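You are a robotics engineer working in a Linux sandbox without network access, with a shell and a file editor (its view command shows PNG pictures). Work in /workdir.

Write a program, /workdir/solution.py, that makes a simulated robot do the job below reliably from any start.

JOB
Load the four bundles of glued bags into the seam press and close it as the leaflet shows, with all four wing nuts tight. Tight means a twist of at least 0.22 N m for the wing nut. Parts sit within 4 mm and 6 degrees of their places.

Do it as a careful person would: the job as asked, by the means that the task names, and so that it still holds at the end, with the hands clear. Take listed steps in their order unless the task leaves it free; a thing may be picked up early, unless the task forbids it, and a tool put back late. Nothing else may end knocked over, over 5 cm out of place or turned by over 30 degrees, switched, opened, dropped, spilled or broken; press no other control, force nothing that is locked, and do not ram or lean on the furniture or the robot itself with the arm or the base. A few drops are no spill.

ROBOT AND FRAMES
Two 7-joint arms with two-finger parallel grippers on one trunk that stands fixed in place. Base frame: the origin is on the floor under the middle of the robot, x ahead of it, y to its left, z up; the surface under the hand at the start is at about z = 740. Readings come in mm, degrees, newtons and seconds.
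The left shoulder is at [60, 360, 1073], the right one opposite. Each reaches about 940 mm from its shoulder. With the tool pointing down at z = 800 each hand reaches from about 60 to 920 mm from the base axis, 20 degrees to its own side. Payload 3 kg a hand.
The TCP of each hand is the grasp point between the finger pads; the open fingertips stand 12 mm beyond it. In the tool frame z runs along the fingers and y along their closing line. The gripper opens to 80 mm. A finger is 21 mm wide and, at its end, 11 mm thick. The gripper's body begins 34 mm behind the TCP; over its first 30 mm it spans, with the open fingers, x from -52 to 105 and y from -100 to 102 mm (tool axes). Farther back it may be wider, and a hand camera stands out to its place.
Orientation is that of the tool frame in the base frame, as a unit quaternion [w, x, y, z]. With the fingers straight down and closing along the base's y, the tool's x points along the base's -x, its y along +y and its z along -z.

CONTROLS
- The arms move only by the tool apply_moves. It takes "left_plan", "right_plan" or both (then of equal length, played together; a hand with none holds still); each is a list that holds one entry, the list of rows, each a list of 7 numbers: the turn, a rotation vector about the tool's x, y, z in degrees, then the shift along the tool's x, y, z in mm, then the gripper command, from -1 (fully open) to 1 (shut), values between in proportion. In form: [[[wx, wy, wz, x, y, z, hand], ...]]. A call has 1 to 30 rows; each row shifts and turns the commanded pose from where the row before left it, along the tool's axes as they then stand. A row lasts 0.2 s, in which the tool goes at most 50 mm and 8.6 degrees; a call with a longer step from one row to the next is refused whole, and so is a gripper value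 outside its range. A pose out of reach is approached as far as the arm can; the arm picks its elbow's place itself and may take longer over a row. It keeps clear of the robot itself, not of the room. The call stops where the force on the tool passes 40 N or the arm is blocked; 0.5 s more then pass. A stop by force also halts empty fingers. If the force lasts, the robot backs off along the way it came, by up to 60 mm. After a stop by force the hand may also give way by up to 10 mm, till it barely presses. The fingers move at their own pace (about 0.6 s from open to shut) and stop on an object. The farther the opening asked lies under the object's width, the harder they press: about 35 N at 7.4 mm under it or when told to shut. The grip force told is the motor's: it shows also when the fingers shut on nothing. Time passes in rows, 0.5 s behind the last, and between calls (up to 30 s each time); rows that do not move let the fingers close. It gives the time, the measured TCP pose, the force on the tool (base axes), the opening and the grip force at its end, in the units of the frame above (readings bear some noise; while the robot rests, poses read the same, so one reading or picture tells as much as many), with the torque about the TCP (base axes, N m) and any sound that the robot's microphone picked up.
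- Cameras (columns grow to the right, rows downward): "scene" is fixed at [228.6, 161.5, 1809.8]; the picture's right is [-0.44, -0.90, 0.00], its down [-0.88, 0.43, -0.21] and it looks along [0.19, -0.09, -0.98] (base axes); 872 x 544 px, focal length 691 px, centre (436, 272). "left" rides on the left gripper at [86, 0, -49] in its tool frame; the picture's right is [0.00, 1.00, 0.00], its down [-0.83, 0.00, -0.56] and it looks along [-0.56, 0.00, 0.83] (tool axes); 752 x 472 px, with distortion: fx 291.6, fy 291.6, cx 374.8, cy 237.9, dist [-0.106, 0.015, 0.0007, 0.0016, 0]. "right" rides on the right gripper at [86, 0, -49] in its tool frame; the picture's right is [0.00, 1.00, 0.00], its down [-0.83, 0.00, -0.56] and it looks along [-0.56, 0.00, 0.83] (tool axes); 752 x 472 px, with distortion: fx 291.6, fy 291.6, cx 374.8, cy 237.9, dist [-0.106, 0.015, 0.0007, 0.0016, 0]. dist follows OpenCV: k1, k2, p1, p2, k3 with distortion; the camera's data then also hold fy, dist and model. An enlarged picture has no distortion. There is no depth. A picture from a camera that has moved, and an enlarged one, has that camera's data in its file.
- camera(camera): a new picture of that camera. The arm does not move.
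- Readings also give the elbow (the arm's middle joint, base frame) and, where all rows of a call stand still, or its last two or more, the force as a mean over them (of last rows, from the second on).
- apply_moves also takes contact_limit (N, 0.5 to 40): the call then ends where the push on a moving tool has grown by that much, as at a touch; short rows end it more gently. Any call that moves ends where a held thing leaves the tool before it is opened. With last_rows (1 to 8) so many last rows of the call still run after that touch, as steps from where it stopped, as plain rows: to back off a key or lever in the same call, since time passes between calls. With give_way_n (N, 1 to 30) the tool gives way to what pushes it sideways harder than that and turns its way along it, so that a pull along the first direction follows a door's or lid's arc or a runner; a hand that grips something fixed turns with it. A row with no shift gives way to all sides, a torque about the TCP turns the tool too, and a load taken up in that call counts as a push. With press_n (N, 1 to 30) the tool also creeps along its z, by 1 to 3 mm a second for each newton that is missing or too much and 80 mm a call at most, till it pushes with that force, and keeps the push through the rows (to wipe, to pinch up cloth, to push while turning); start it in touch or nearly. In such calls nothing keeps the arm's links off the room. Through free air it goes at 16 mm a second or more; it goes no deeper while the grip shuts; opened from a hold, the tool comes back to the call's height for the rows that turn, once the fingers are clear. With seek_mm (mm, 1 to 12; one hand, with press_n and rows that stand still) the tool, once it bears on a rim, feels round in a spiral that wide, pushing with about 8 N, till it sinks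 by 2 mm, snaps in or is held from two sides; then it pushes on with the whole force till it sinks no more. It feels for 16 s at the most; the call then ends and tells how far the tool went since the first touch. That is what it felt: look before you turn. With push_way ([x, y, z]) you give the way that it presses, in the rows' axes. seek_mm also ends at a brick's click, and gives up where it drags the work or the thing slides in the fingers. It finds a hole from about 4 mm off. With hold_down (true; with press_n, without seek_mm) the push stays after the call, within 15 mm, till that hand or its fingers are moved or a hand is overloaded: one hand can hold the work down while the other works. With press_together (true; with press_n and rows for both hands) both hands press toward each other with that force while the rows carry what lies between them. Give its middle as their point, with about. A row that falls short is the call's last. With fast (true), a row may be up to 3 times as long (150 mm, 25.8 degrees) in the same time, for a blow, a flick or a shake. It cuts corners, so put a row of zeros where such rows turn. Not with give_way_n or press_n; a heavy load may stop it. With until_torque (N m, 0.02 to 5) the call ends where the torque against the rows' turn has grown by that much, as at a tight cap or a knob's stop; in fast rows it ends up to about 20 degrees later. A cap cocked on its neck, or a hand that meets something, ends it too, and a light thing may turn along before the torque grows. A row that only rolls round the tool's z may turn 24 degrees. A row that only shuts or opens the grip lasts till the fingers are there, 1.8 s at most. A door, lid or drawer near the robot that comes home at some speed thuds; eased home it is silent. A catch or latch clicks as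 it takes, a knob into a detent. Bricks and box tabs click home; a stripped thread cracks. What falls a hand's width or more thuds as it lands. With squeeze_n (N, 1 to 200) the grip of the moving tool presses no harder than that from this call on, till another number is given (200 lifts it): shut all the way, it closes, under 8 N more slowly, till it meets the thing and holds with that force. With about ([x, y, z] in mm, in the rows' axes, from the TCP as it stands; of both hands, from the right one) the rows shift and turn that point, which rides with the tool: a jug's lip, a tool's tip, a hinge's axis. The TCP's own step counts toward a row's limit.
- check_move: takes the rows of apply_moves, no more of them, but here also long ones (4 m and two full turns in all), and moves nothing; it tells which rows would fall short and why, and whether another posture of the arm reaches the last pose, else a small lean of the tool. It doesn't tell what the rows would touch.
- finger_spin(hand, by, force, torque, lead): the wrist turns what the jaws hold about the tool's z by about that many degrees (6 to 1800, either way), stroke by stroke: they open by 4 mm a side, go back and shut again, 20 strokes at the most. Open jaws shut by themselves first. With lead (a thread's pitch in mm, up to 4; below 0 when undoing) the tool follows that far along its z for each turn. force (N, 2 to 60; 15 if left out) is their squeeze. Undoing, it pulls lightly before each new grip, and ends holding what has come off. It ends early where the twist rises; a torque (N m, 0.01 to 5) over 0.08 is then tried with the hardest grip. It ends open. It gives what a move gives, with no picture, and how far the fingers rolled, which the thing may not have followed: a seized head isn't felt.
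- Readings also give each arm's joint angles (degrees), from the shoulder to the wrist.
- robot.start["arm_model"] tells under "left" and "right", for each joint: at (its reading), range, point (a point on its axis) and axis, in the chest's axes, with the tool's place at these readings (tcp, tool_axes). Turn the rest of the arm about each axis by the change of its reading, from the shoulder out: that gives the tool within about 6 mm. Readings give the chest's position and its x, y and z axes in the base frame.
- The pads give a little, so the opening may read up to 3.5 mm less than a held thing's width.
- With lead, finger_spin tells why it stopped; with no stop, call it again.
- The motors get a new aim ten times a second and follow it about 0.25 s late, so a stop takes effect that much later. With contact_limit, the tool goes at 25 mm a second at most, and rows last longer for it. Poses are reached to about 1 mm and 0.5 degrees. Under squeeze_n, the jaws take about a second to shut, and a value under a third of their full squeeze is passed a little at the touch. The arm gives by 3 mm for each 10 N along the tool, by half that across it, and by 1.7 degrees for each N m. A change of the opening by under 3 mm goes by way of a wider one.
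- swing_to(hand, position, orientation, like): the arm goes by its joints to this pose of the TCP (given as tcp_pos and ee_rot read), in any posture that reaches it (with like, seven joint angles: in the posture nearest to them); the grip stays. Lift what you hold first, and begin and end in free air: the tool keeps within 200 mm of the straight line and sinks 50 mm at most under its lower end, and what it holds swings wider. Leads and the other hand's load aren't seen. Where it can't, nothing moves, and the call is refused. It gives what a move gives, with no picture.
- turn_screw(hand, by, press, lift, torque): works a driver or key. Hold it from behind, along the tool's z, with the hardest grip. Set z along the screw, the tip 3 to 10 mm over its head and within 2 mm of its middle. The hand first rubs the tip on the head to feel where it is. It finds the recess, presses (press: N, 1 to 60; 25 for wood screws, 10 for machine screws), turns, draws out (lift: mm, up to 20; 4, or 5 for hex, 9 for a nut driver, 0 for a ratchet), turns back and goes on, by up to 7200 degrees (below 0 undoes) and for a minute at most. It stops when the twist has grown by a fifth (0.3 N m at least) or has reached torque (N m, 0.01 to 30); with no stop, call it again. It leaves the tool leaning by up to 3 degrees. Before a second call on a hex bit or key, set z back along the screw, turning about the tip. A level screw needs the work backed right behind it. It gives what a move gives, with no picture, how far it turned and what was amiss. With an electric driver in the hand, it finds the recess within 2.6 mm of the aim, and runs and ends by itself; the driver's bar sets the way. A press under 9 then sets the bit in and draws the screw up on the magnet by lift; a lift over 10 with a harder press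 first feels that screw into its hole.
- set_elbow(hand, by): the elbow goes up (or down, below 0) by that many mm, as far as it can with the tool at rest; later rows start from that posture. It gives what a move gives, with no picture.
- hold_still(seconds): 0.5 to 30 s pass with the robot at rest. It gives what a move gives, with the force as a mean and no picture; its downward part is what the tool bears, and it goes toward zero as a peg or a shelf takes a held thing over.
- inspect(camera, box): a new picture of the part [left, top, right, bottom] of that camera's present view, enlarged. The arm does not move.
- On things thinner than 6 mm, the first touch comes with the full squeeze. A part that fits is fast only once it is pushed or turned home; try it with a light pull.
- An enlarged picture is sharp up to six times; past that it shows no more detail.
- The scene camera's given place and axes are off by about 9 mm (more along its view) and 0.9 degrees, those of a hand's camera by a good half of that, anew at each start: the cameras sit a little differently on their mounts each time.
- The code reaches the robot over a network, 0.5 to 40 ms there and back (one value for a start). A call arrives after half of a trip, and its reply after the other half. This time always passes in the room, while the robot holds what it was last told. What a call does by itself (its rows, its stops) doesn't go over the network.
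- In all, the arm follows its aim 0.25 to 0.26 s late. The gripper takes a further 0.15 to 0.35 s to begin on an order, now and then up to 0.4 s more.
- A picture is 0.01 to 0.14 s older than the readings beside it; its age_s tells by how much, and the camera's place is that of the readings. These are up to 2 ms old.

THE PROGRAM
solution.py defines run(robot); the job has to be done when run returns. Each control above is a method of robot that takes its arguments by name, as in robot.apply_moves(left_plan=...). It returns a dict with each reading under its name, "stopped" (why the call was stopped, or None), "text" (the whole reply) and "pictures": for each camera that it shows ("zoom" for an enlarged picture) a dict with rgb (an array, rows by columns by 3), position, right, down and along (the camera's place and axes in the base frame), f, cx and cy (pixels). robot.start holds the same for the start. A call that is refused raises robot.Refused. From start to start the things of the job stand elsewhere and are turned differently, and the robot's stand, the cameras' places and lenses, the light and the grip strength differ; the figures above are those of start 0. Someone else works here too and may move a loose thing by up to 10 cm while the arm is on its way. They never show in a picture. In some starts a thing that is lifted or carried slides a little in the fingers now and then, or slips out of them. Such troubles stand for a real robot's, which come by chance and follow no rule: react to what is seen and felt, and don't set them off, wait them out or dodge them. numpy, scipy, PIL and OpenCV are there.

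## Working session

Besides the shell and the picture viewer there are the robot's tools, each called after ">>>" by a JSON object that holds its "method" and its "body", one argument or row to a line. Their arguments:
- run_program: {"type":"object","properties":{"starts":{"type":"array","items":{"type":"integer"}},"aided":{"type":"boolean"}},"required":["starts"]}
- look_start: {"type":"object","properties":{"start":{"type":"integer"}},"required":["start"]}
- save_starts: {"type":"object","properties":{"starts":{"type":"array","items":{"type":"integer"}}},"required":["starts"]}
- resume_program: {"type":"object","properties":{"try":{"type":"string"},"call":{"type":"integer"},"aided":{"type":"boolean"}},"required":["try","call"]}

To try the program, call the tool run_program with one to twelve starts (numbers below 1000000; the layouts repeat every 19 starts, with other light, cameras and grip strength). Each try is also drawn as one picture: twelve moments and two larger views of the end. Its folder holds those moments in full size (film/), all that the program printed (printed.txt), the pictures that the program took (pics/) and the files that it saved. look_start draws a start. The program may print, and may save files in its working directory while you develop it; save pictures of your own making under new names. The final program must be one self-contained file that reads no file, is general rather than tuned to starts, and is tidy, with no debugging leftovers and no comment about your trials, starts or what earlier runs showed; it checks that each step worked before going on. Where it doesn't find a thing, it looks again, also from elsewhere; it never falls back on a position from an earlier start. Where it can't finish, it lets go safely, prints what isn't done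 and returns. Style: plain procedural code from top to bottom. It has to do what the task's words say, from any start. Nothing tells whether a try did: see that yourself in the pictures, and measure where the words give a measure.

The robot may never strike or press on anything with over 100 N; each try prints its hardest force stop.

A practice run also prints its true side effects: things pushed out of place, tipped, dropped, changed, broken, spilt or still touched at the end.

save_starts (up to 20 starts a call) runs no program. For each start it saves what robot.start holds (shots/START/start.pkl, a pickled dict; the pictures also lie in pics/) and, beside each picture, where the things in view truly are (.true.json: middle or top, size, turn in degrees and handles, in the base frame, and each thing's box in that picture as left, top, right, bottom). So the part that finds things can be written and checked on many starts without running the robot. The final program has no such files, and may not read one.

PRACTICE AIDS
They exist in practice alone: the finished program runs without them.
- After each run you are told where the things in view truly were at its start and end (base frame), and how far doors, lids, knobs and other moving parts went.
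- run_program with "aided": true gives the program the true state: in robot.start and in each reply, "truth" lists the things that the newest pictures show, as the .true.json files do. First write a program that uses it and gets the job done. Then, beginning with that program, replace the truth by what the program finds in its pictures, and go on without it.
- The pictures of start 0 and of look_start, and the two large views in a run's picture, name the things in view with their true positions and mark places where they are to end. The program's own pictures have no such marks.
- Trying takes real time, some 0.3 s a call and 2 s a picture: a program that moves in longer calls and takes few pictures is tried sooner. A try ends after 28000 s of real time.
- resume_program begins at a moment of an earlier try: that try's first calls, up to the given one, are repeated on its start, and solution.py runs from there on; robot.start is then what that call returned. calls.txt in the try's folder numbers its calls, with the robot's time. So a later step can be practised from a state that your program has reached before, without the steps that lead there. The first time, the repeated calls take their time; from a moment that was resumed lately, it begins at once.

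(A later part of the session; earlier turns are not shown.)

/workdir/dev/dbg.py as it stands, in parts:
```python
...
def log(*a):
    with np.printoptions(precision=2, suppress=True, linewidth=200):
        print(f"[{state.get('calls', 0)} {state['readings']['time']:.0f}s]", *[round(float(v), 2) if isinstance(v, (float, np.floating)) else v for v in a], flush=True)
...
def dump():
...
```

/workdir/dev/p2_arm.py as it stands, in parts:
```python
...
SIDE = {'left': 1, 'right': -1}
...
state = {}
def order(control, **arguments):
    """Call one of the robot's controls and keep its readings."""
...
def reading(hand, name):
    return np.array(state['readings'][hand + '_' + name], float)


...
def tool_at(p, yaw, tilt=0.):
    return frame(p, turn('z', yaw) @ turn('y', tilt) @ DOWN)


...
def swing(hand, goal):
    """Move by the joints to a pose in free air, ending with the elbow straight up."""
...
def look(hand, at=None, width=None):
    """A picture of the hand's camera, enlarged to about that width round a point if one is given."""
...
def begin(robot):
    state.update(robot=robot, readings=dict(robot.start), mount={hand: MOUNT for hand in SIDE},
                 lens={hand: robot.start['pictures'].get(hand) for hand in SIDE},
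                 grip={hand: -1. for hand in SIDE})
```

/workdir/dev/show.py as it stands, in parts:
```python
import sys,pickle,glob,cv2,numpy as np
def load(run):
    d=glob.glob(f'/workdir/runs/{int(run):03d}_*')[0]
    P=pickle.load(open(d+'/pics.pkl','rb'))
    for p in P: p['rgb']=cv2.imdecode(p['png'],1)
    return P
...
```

>>> {"method": "run_program", "body": {
  "starts": [0],
  "aided": true
}}

```text
start 0: the program ran to its end; ended at 252 s after 168 calls; force stops 0; side effects: none; picture: runs/013_start0/film.png
truly, at the start (base frame, mm): press bed middle [400.0, 74.0, 794.0], turned -89.0 degrees; glued sleeve bundle middle [327.0, -224.0, 749.0], turned 99.0 degrees; glued sleeve bundle middle [410.0, -185.0, 749.0], turned -90.0 degrees; thin middle board middle [352.0, 367.0, 748.0], turned -91.0 degrees; glued sleeve bundle middle [482.0, -154.0, 749.0], turned -90.0 degrees; glued sleeve bundle middle [576.0, -181.0, 749.0], turned -90.0 degrees; green top board middle [562.0, 428.0, 756.0], turned -98.0 degrees; clamp bar middle [513.0, 90.0, 746.0], turned 0.0 degrees; clamp bar middle [586.0, -10.0, 746.0], turned 21.0 degrees; thick washer middle [655.0, 36.0, 744.0], turned -62.0 degrees; thick washer middle [630.0, 179.0, 744.0], turned -171.0 degrees; thick washer middle [289.0, -89.0, 744.0], turned -67.0 degrees; thick washer middle [662.0, 231.0, 744.0], turned 87.0 degrees; wing nut middle [531.0, 228.0, 751.0], turned 117.0 degrees; wing nut middle [572.0, 157.0, 751.0], turned 147.0 degrees; wing nut middle [269.0, 88.0, 751.0], turned 80.0 degrees
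truly, at the end (base frame, mm): press bed middle [394.0, 71.0, 794.0], turned -92.0 degrees; glued sleeve bundle middle [327.0, -224.0, 749.0], turned 99.0 degrees; glued sleeve bundle middle [410.0, -185.0, 749.0], turned -90.0 degrees; thin middle board middle [352.0, 367.0, 748.0], turned -91.0 degrees; glued sleeve bundle middle [482.0, -154.0, 749.0], turned -90.0 degrees; glued sleeve bundle middle [557.0, -252.0, 749.0], turned -92.0 degrees; green top board middle [562.0, 428.0, 756.0], turned -98.0 degrees; clamp bar middle [513.0, 90.0, 746.0], turned 0.0 degrees; clamp bar middle [589.0, -12.0, 746.0], turned 20.0 degrees; thick washer middle [655.0, 36.0, 744.0], turned -62.0 degrees; thick washer middle [630.0, 179.0, 744.0], turned -171.0 degrees; thick washer middle [289.0, -89.0, 744.0], turned -67.0 degrees; thick washer middle [662.0, 231.0, 744.0], turned 87.0 degrees; wing nut middle [531.0, 228.0, 751.0], turned 117.0 degrees; wing nut middle [572.0, 157.0, 751.0], turned 147.0 degrees; wing nut middle [269.0, 88.0, 751.0], turned 80.0 degrees
7 158s] clamp bar 2.5 0.9 opening 23.2
[108 158s]   in hand clamp bar [ 0.17 -0.03  0.19  0.05  0.05 -0.11] 0.8 [-0.17 -0.03 14.31]
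[110 160s]   in hand clamp bar [ 0.25  0.02 -0.02  0.01 -0.14 -0.05] 0.86 [-0.42 -0.01 14.33]
[110 160s]     23.2 [ 0.2   0.3  -1.2   0.01  0.   -0.01]
[113 167s]   in hand clamp bar [-0.02  0.03  0.14 -0.07 -0.16  0.02] 0.87 [-0.4   0.02 14.19]
[113 167s]     23.2 [ 1.2   0.7  -0.8  -0.01  0.02  0.02]
[114 170s]     * apply_moves ['stopped in row 12 (right hand): touch']
[120 178s] clamp bar 6 0.89 opening 23.1
[121 178s]   in hand clamp bar [-0.33 -0.04  0.75  0.09 -0.09 -0.15] 0.76 [ 0.33 -0.04 17.25]
[123 180s]   in hand clamp bar [ 0.17  0.04  0.22 -0.03 -0.16 -0.05] 0.85 [ 0.16 -0.   17.03]
[123 180s]     23.1 [-1.1   0.3  -1.7   0.   -0.03  0.  ]
[126 186s]   in hand clamp bar [-0.01 -0.01  0.02 -0.07  0.01 -0.03] 0.84 [ 0.18 -0.02 17.01]
[126 186s]     23.1 [-0.1   0.1  -1.2   0.   -0.02  0.  ]
[127 189s]     * apply_moves ['stopped in row 12 (right hand): touch']
[133 198s] clamp bar 7.5 0.99 opening 23.4
[134 198s]   in hand clamp bar [ 0.23 -0.07  0.69  0.01  0.08  0.09] 0.76 [-0.23 -0.07 18.81]
[136 200s]   in hand clamp bar [ 0.08  0.08  0.33  0.01 -0.1  -0.03] 0.88 [-0.31  0.01 18.48]
[136 200s]     23.4 [ 0.1  -0.6   0.2  -0.01  0.01 -0.02]
[139 206s]   in hand clamp bar [ 0.03 -0.03 -0.04 -0.07 -0.   -0.09] 0.84 [-0.35 -0.02 18.52]
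[139 206s]     23.4 [-0.1   0.2  -1.7   0.01 -0.02  0.01]
[140 209s]     * apply_moves ['stopped in row 11 (right hand): touch']
[146 217s] clamp bar 8.5 0.88 opening 23.0
[147 217s]   in hand clamp bar [ 0.96 -0.03  1.02  0.09 -0.28 -0.03] 0.79 [-0.96 -0.03 19.48]
[149 219s]   in hand clamp bar [ 0.1   0.03  0.32 -0.03 -0.15 -0.05] 0.88 [-1.06 -0.01 19.16]
[149 219s]     23.0 [ 0.7  -0.5  -1.6   0.   -0.01  0.01]
[152 226s]   in hand clamp bar [ 0.   -0.    0.02 -0.    0.   -0.03] 0.87 [-1.06 -0.01 19.14]
[152 226s]     23.0 [-1.4  1.  -2.4  0.   0.   0. ]
[159 237s] clamp bar 9.5 0.92 opening 23.0
[160 237s]   in hand clamp bar [-0.68 -0.03 -0.54 -0.05 -0.01 -0.24] 0.83 [ 0.68 -0.03 22.04]
[162 239s]   in hand clamp bar [ 0.04  0.01 -0.14  0.01  0.12 -0.05] 0.88 [ 0.64 -0.02 22.18]
[162 239s]     23.0 [ 0.1   0.4  -1.   -0.01  0.02  0.01]
[165 245s]   in hand clamp bar [-0.02  0.   -0.01  0.08 -0.01 -0.02] 0.87 [ 0.66 -0.02 22.2 ]
[165 245s]     23.0 [-0.1  -0.2  -0.7   0.01  0.01  0.02]
[166 248s]     * apply_moves ['stopped in row 11 (right hand): touch']
real 214.49855780601501
```

```bash
cd /workdir; grep -v 'hand): touch' runs/013_start0/printed.txt | cut -c1-170 | head -40
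```

```text
[17 20s] mount [ -3.92  -2.61   6.59   0.1    0.3    0.63 400.11  73.97 740.87 -89.23] rms 0.67
[25 33s] bundle 8 0.92 opening 54.0
[26 33s]   in hand bundle [ 0.48 -1.33 -1.3  -0.06  0.22 -0.12] 0.92 [-0.48 -1.33 21.3 ]
[28 35s]   in hand bundle [-0.   -0.01 -0.01  0.03 -0.   -0.01] 0.92 [-0.48 -1.34 21.31]
[28 35s]     54.0 [-0.6   0.1  -1.    0.    0.02  0.  ]
[31 41s]   in hand bundle [ 0.01 -0.    0.    0.04 -0.01 -0.01] 0.91 [-0.49 -1.34 21.31]
[31 41s]     54.0 [-0.9   0.   -0.2   0.   -0.01 -0.02]
[38 53s] bundle 11.5 0.88 opening 54.3
[39 53s]   in hand bundle [ 0.8   0.06  0.82  0.06  0.1  -0.25] 0.98 [-0.8   0.06 22.68]
[41 55s]   in hand bundle [ 0.03  0.01  0.06 -0.08 -0.06  0.01] 0.97 [-0.83  0.07 22.62]
[41 55s]     54.3 [ 0.2  -0.6  -0.6   0.02  0.01  0.01]
[44 62s]   in hand bundle [-0.   -0.02 -0.02 -0.08  0.02 -0.02] 0.88 [-0.83  0.04 22.64]
[44 62s]     54.3 [ 0.4  -0.2  -0.4   0.    0.01  0.03]
[51 73s] bundle 13 0.89 opening 53.9
[52 73s]   in hand bundle [ 1.08  0.06  1.58  0.09 -0.19 -0.22] 0.98 [-1.08  0.06 23.42]
[54 75s]   in hand bundle [ 0.02 -0.01  0.03 -0.17 -0.03 -0.  ] 0.9 [-1.1   0.05 23.38]
[54 75s]     53.9 [ 0.3  -0.9  -1.3   0.04  0.01 -0.01]
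[57 81s]   in hand bundle [-0.   -0.01 -0.01 -0.05  0.   -0.01] 0.91 [-1.1   0.04 23.39]
[57 81s]     53.9 [ 0.9   0.3  -1.2   0.03  0.   -0.01]
[64 93s] bundle 14 0.94 opening 53.8
[65 93s]   in hand bundle [ 0.87 -0.04  0.66 -0.14 -0.05 -0.27] 0.96 [-0.87 -0.04 25.34]
[67 95s]   in hand bundle [ 0.03 -0.02  0.03 -0.18 -0.03 -0.01] 0.98 [-0.9  -0.06 25.31]
[67 95s]     53.8 [-0.3   0.4  -1.2   0.01 -0.02 -0.04]
[70 101s]   in hand bundle [-0.01 -0.02 -0.01 -0.14  0.01 -0.02] 0.95 [-0.89 -0.08 25.32]
[70 101s]     53.8 [-0.5   0.4  -0.5   0.01 -0.01 -0.02]
[77 113s] bundle 15 0.85 opening 54.2
[78 113s]   in hand bundle [ 1.59  0.03  1.08  0.02 -0.14 -0.21] 0.97 [-1.59  0.03 25.92]
[80 115s]   in hand bundle [ 0.02  0.01  0.05 -0.1  -0.04  0.01] 0.94 [-1.61  0.05 25.87]
[80 115s]     54.2 [ 0.   -0.9  -1.    0.02  0.02  0.01]
[83 122s]   in hand bundle [-0.01 -0.03 -0.01 -0.15  0.01 -0.02] 0.93 [-1.6   0.01 25.88]
[83 122s]     54.2 [ 0.7  -0.2  -1.7   0.01  0.01  0.05]
[90 133s] bundle 16 0.87 opening 54.3
[91 133s]   in hand bundle [ 0.72 -0.05  0.74 -0.15  0.27 -0.2 ] 0.98 [-0.72 -0.05 27.26]
[93 135s]   in hand bundle [ 0.04 -0.    0.04 -0.13 -0.02  0.  ] 0.98 [-0.76 -0.05 27.23]
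[93 135s]     54.3 [-0.2   0.6  -0.4   0.02  0.02  0.02]
[96 141s]   in hand bundle [ 0.   -0.01  0.   -0.12 -0.   -0.01] 0.92 [-0.76 -0.06 27.22]
[96 141s]     54.3 [ 0.2   0.2  -2.1  -0.01 -0.01  0.01]
[107 158s] clamp bar 2.5 0.9 opening 23.2
[108 158s]   in hand clamp bar [ 0.17 -0.03  0.19  0.05  0.05 -0.11] 0.8 [-0.17 -0.03 14.31]
[110 160s]   in hand clamp bar [ 0.25  0.02 -0.02  0.01 -0.14 -0.05] 0.86 [-0.42 -0.01 14.33]
```

```bash
cd /workdir/dev; cat > e9.py <<'EOF'
def main(robot):
    for h in SIDE:
        swing(h, tool_at([560, 340 * SIDE[h], 1230], 0, 20))
    for h in SIDE:
        look(h)
        for x in (350, 650):
            look(h, [x, 300 * SIDE[h] - (80 if h == 'right' else 30) * SIDE[h], 740], 720)
    pic = order('inspect', camera='left', box=[200, 50, 560, 410])['pictures']['zoom']
    log(pic['rgb'].shape, reading('left', 'elbow'), reading('right', 'elbow'))
    state['truth0'] = robot.start['truth']
def run(robot):
    begin(robot)
    try:
        main(robot)
    finally:
        dump()
EOF
cat p1_geom.py dbg.py p2_arm.py e9.py > ../solution.py
```

```text
(no output)
```

>>> {"method": "run_program", "body": {
  "starts": [19,20],
  "aided": true
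}}

```text
start 19: the program ran to its end; ended at 7 s after 11 calls; force stops 0; side effects: none; picture: runs/014_start19/film.png
truly, at the start (base frame, mm): press bed middle [400.0, 74.0, 794.0], turned -89.0 degrees; glued sleeve bundle middle [327.0, -224.0, 749.0], turned 99.0 degrees; glued sleeve bundle middle [410.0, -185.0, 749.0], turned -90.0 degrees; thin middle board middle [352.0, 367.0, 748.0], turned -91.0 degrees; glued sleeve bundle middle [482.0, -154.0, 749.0], turned -90.0 degrees; glued sleeve bundle middle [576.0, -181.0, 749.0], turned -90.0 degrees; green top board middle [562.0, 428.0, 756.0], turned -98.0 degrees; clamp bar middle [513.0, 90.0, 746.0], turned 0.0 degrees; clamp bar middle [586.0, -10.0, 746.0], turned 21.0 degrees; thick washer middle [655.0, 36.0, 744.0], turned -62.0 degrees; thick washer middle [630.0, 179.0, 744.0], turned -171.0 degrees; thick washer middle [289.0, -89.0, 744.0], turned -67.0 degrees; thick washer middle [662.0, 231.0, 744.0], turned 87.0 degrees; wing nut middle [531.0, 228.0, 751.0], turned 117.0 degrees; wing nut middle [572.0, 157.0, 751.0], turned 147.0 degrees; wing nut middle [269.0, 88.0, 751.0], turned 80.0 degrees
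truly, at the end (base frame, mm): press bed middle [400.0, 74.0, 794.0], turned -89.0 degrees; glued sleeve bundle middle [327.0, -224.0, 749.0], turned 99.0 degrees; glued sleeve bundle middle [410.0, -185.0, 749.0], turned -90.0 degrees; thin middle board middle [352.0, 367.0, 748.0], turned -91.0 degrees; glued sleeve bundle middle [482.0, -154.0, 749.0], turned -90.0 degrees; glued sleeve bundle middle [576.0, -181.0, 749.0], turned -90.0 degrees; green top board middle [562.0, 428.0, 756.0], turned -98.0 degrees; clamp bar middle [513.0, 90.0, 746.0], turned 0.0 degrees; clamp bar middle [586.0, -10.0, 746.0], turned 21.0 degrees; thick washer middle [655.0, 36.0, 744.0], turned -62.0 degrees; thick washer middle [630.0, 179.0, 744.0], turned -171.0 degrees; thick washer middle [289.0, -89.0, 744.0], turned -67.0 degrees; thick washer middle [662.0, 231.0, 744.0], turned 87.0 degrees; wing nut middle [531.0, 228.0, 751.0], turned 117.0 degrees; wing nut middle [572.0, 157.0, 751.0], turned 147.0 degrees; wing nut middle [269.0, 88.0, 751.0], turned 80.0 degrees
[11 6s] (472, 752, 3) [ 159.9  358.7 1382.7] [ 157.9 -356.6 1384.9]
real 11.151148319244385

start 20: the program ran to its end; ended at 8 s after 11 calls; force stops 0; side effects: none; picture: runs/014_start20/film.png
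truly, at the start (base frame, mm): press bed middle [396.0, 135.0, 794.0], turned 91.0 degrees; glued sleeve bundle middle [315.0, -221.0, 749.0], turned -95.0 degrees; glued sleeve bundle middle [406.0, -205.0, 749.0], turned -88.0 degrees; thin middle board middle [342.0, 435.0, 748.0], turned -96.0 degrees; glued sleeve bundle middle [495.0, -222.0, 749.0], turned -82.0 degrees; glued sleeve bundle middle [597.0, -249.0, 749.0], turned 98.0 degrees; green top board middle [532.0, 479.0, 756.0], turned -96.0 degrees; clamp bar middle [521.0, 96.0, 746.0], turned 3.0 degrees; clamp bar middle [602.0, -28.0, 746.0], turned 23.0 degrees; thick washer middle [567.0, 150.0, 744.0], turned -84.0 degrees; thick washer middle [656.0, 310.0, 744.0], turned -162.0 degrees; thick washer middle [522.0, -72.0, 744.0], turned -158.0 degrees; thick washer middle [663.0, 203.0, 744.0], turned 26.0 degrees; wing nut middle [603.0, 206.0, 751.0], turned 166.0 degrees; wing nut middle [718.0, -197.0, 751.0], turned 59.0 degrees; wing nut middle [585.0, 105.0, 751.0], turned 2.0 degrees
truly, at the end (base frame, mm): press bed middle [396.0, 135.0, 794.0], turned 91.0 degrees; glued sleeve bundle middle [315.0, -221.0, 749.0], turned -95.0 degrees; glued sleeve bundle middle [406.0, -205.0, 749.0], turned -88.0 degrees; thin middle board middle [342.0, 435.0, 748.0], turned -96.0 degrees; glued sleeve bundle middle [495.0, -222.0, 749.0], turned -82.0 degrees; glued sleeve bundle middle [597.0, -249.0, 749.0], turned 98.0 degrees; green top board middle [532.0, 479.0, 756.0], turned -96.0 degrees; clamp bar middle [521.0, 96.0, 746.0], turned 3.0 degrees; clamp bar middle [602.0, -28.0, 746.0], turned 23.0 degrees; thick washer middle [567.0, 150.0, 744.0], turned -84.0 degrees; thick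 washer middle [656.0, 310.0, 744.0], turned -162.0 degrees; thick washer middle [522.0, -72.0, 744.0], turned -158.0 degrees; thick washer middle [663.0, 203.0, 744.0], turned 26.0 degrees; wing nut middle [603.0, 206.0, 751.0], turned 166.0 degrees; wing nut middle [718.0, -197.0, 751.0], turned 59.0 degrees; wing nut middle [585.0, 105.0, 751.0], turned 2.0 degrees
[11 7s] (472, 752, 3) [ 162.6  357.4 1381. ] [ 162.8 -353.5 1384.8]
real 12.273091554641724
```

```bash
cd /workdir/dev; python show.py 15 n
```

```text
Traceback (most recent call last):
  File "/workdir/dev/show.py", line 23, in <module>
    P=load(sys.argv[1]); print([p['call'] for p in P])
  File "/workdir/dev/show.py", line 3, in load
    d=glob.glob(f'/workdir/runs/{int(run):03d}_*')[0]
      ~~~~~~~~~~~~~~~~~~~~~~~~~~~~~~~~~~~~~~~~~~~~^^^
IndexError: list index out of range
```

View /workdir/pics/a.png

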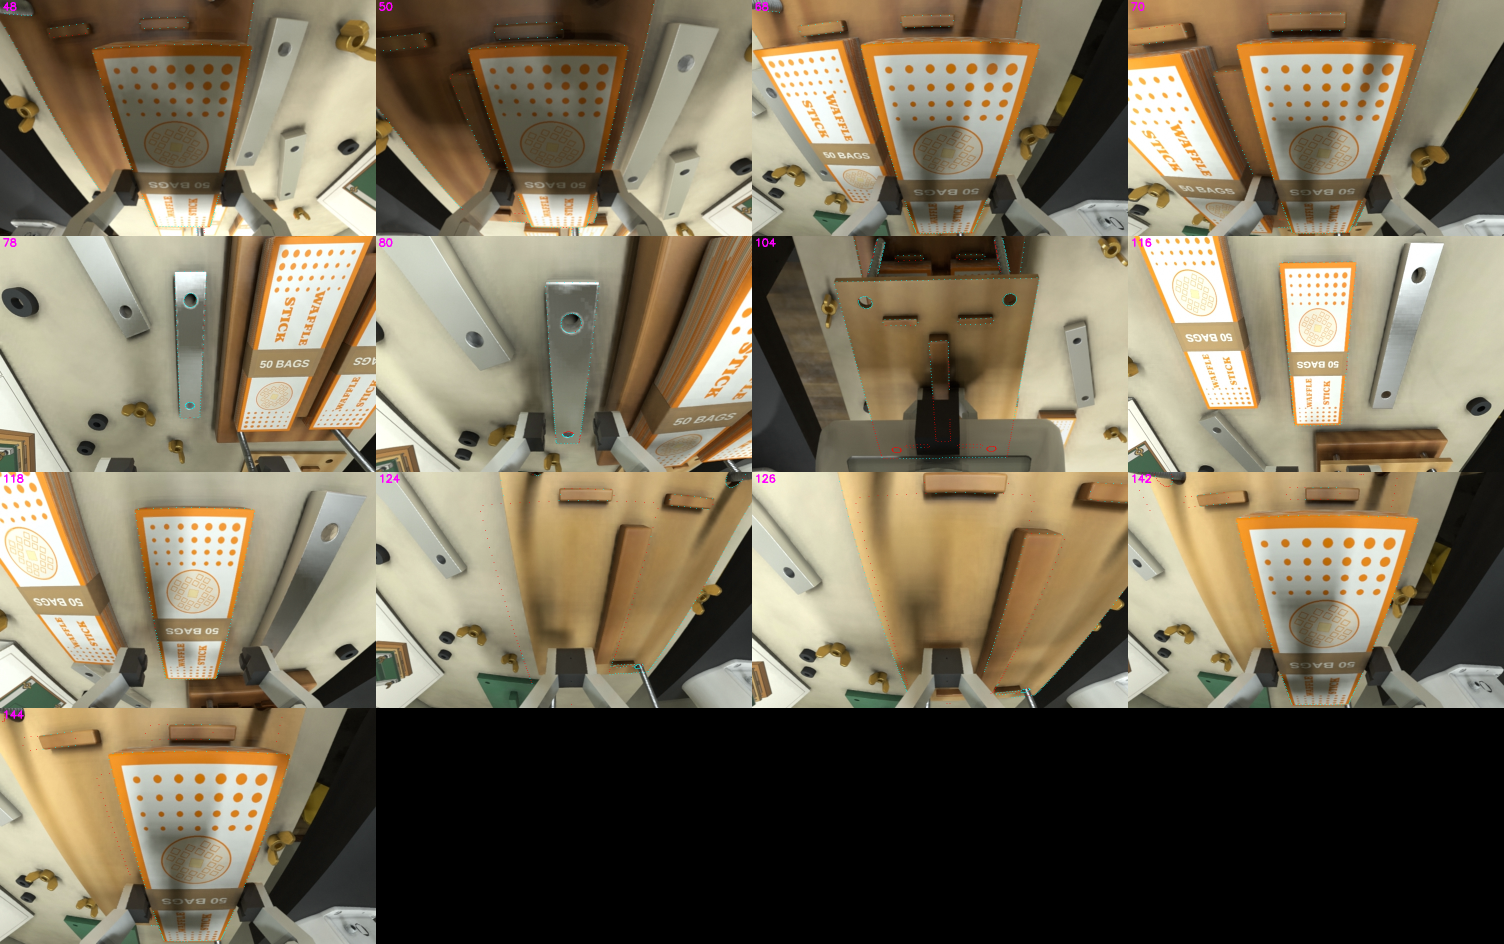

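```bash
cd /workdir/dev; python - <<'EOF'
s=open('show.py').read()
s=s.replace("""    d=glob.glob(f'/workdir/runs/{int(run):03d}_*')[0]
""","""    d=folder(run)
""").replace("def load(run):","""def folder(run):
    r,_,st=str(run).partition('.')
    return glob.glob(f'/workdir/runs/{int(r):03d}_'+(f'start{st}' if st else '*'))[0]
def load(run):""")
open('show.py','w').write(s)
EOF
python show.py 14.20 n
```

```text
[5, 6, 7, 8, 9, 10]
```

View /workdir/pics/a.png

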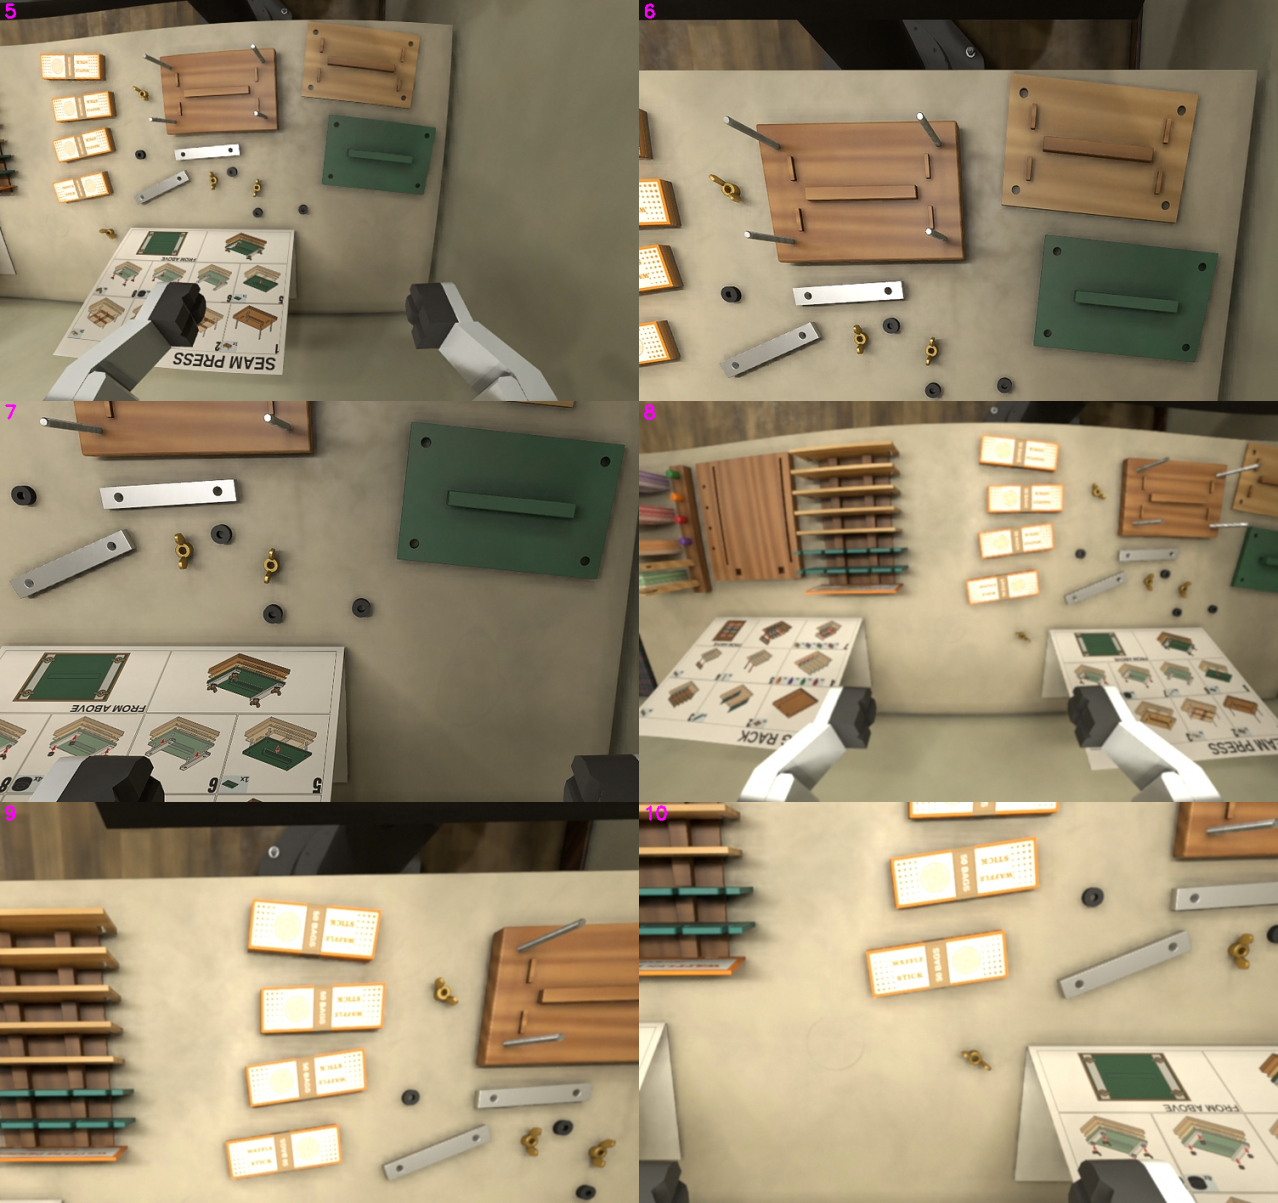

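```bash
cd /workdir/dev; cat > e9.py <<'EOF'
def main(robot):
    for h, y in (('left', 260), ('right', -220)):
        swing(h, tool_at([560, y, 1230], 0, 20))
    for h, y in (('left', 290), ('right', -200)):
        look(h)
        for x in (380, 660):
            look(h, [x, y, 740], 740)
    state['truth0'] = robot.start['truth']
def run(robot):
    begin(robot)
    try:
        main(robot)
    finally:
        dump()
EOF
cat p1_geom.py dbg.py p2_arm.py e9.py > ../solution.py
```

```text
(no output)
```

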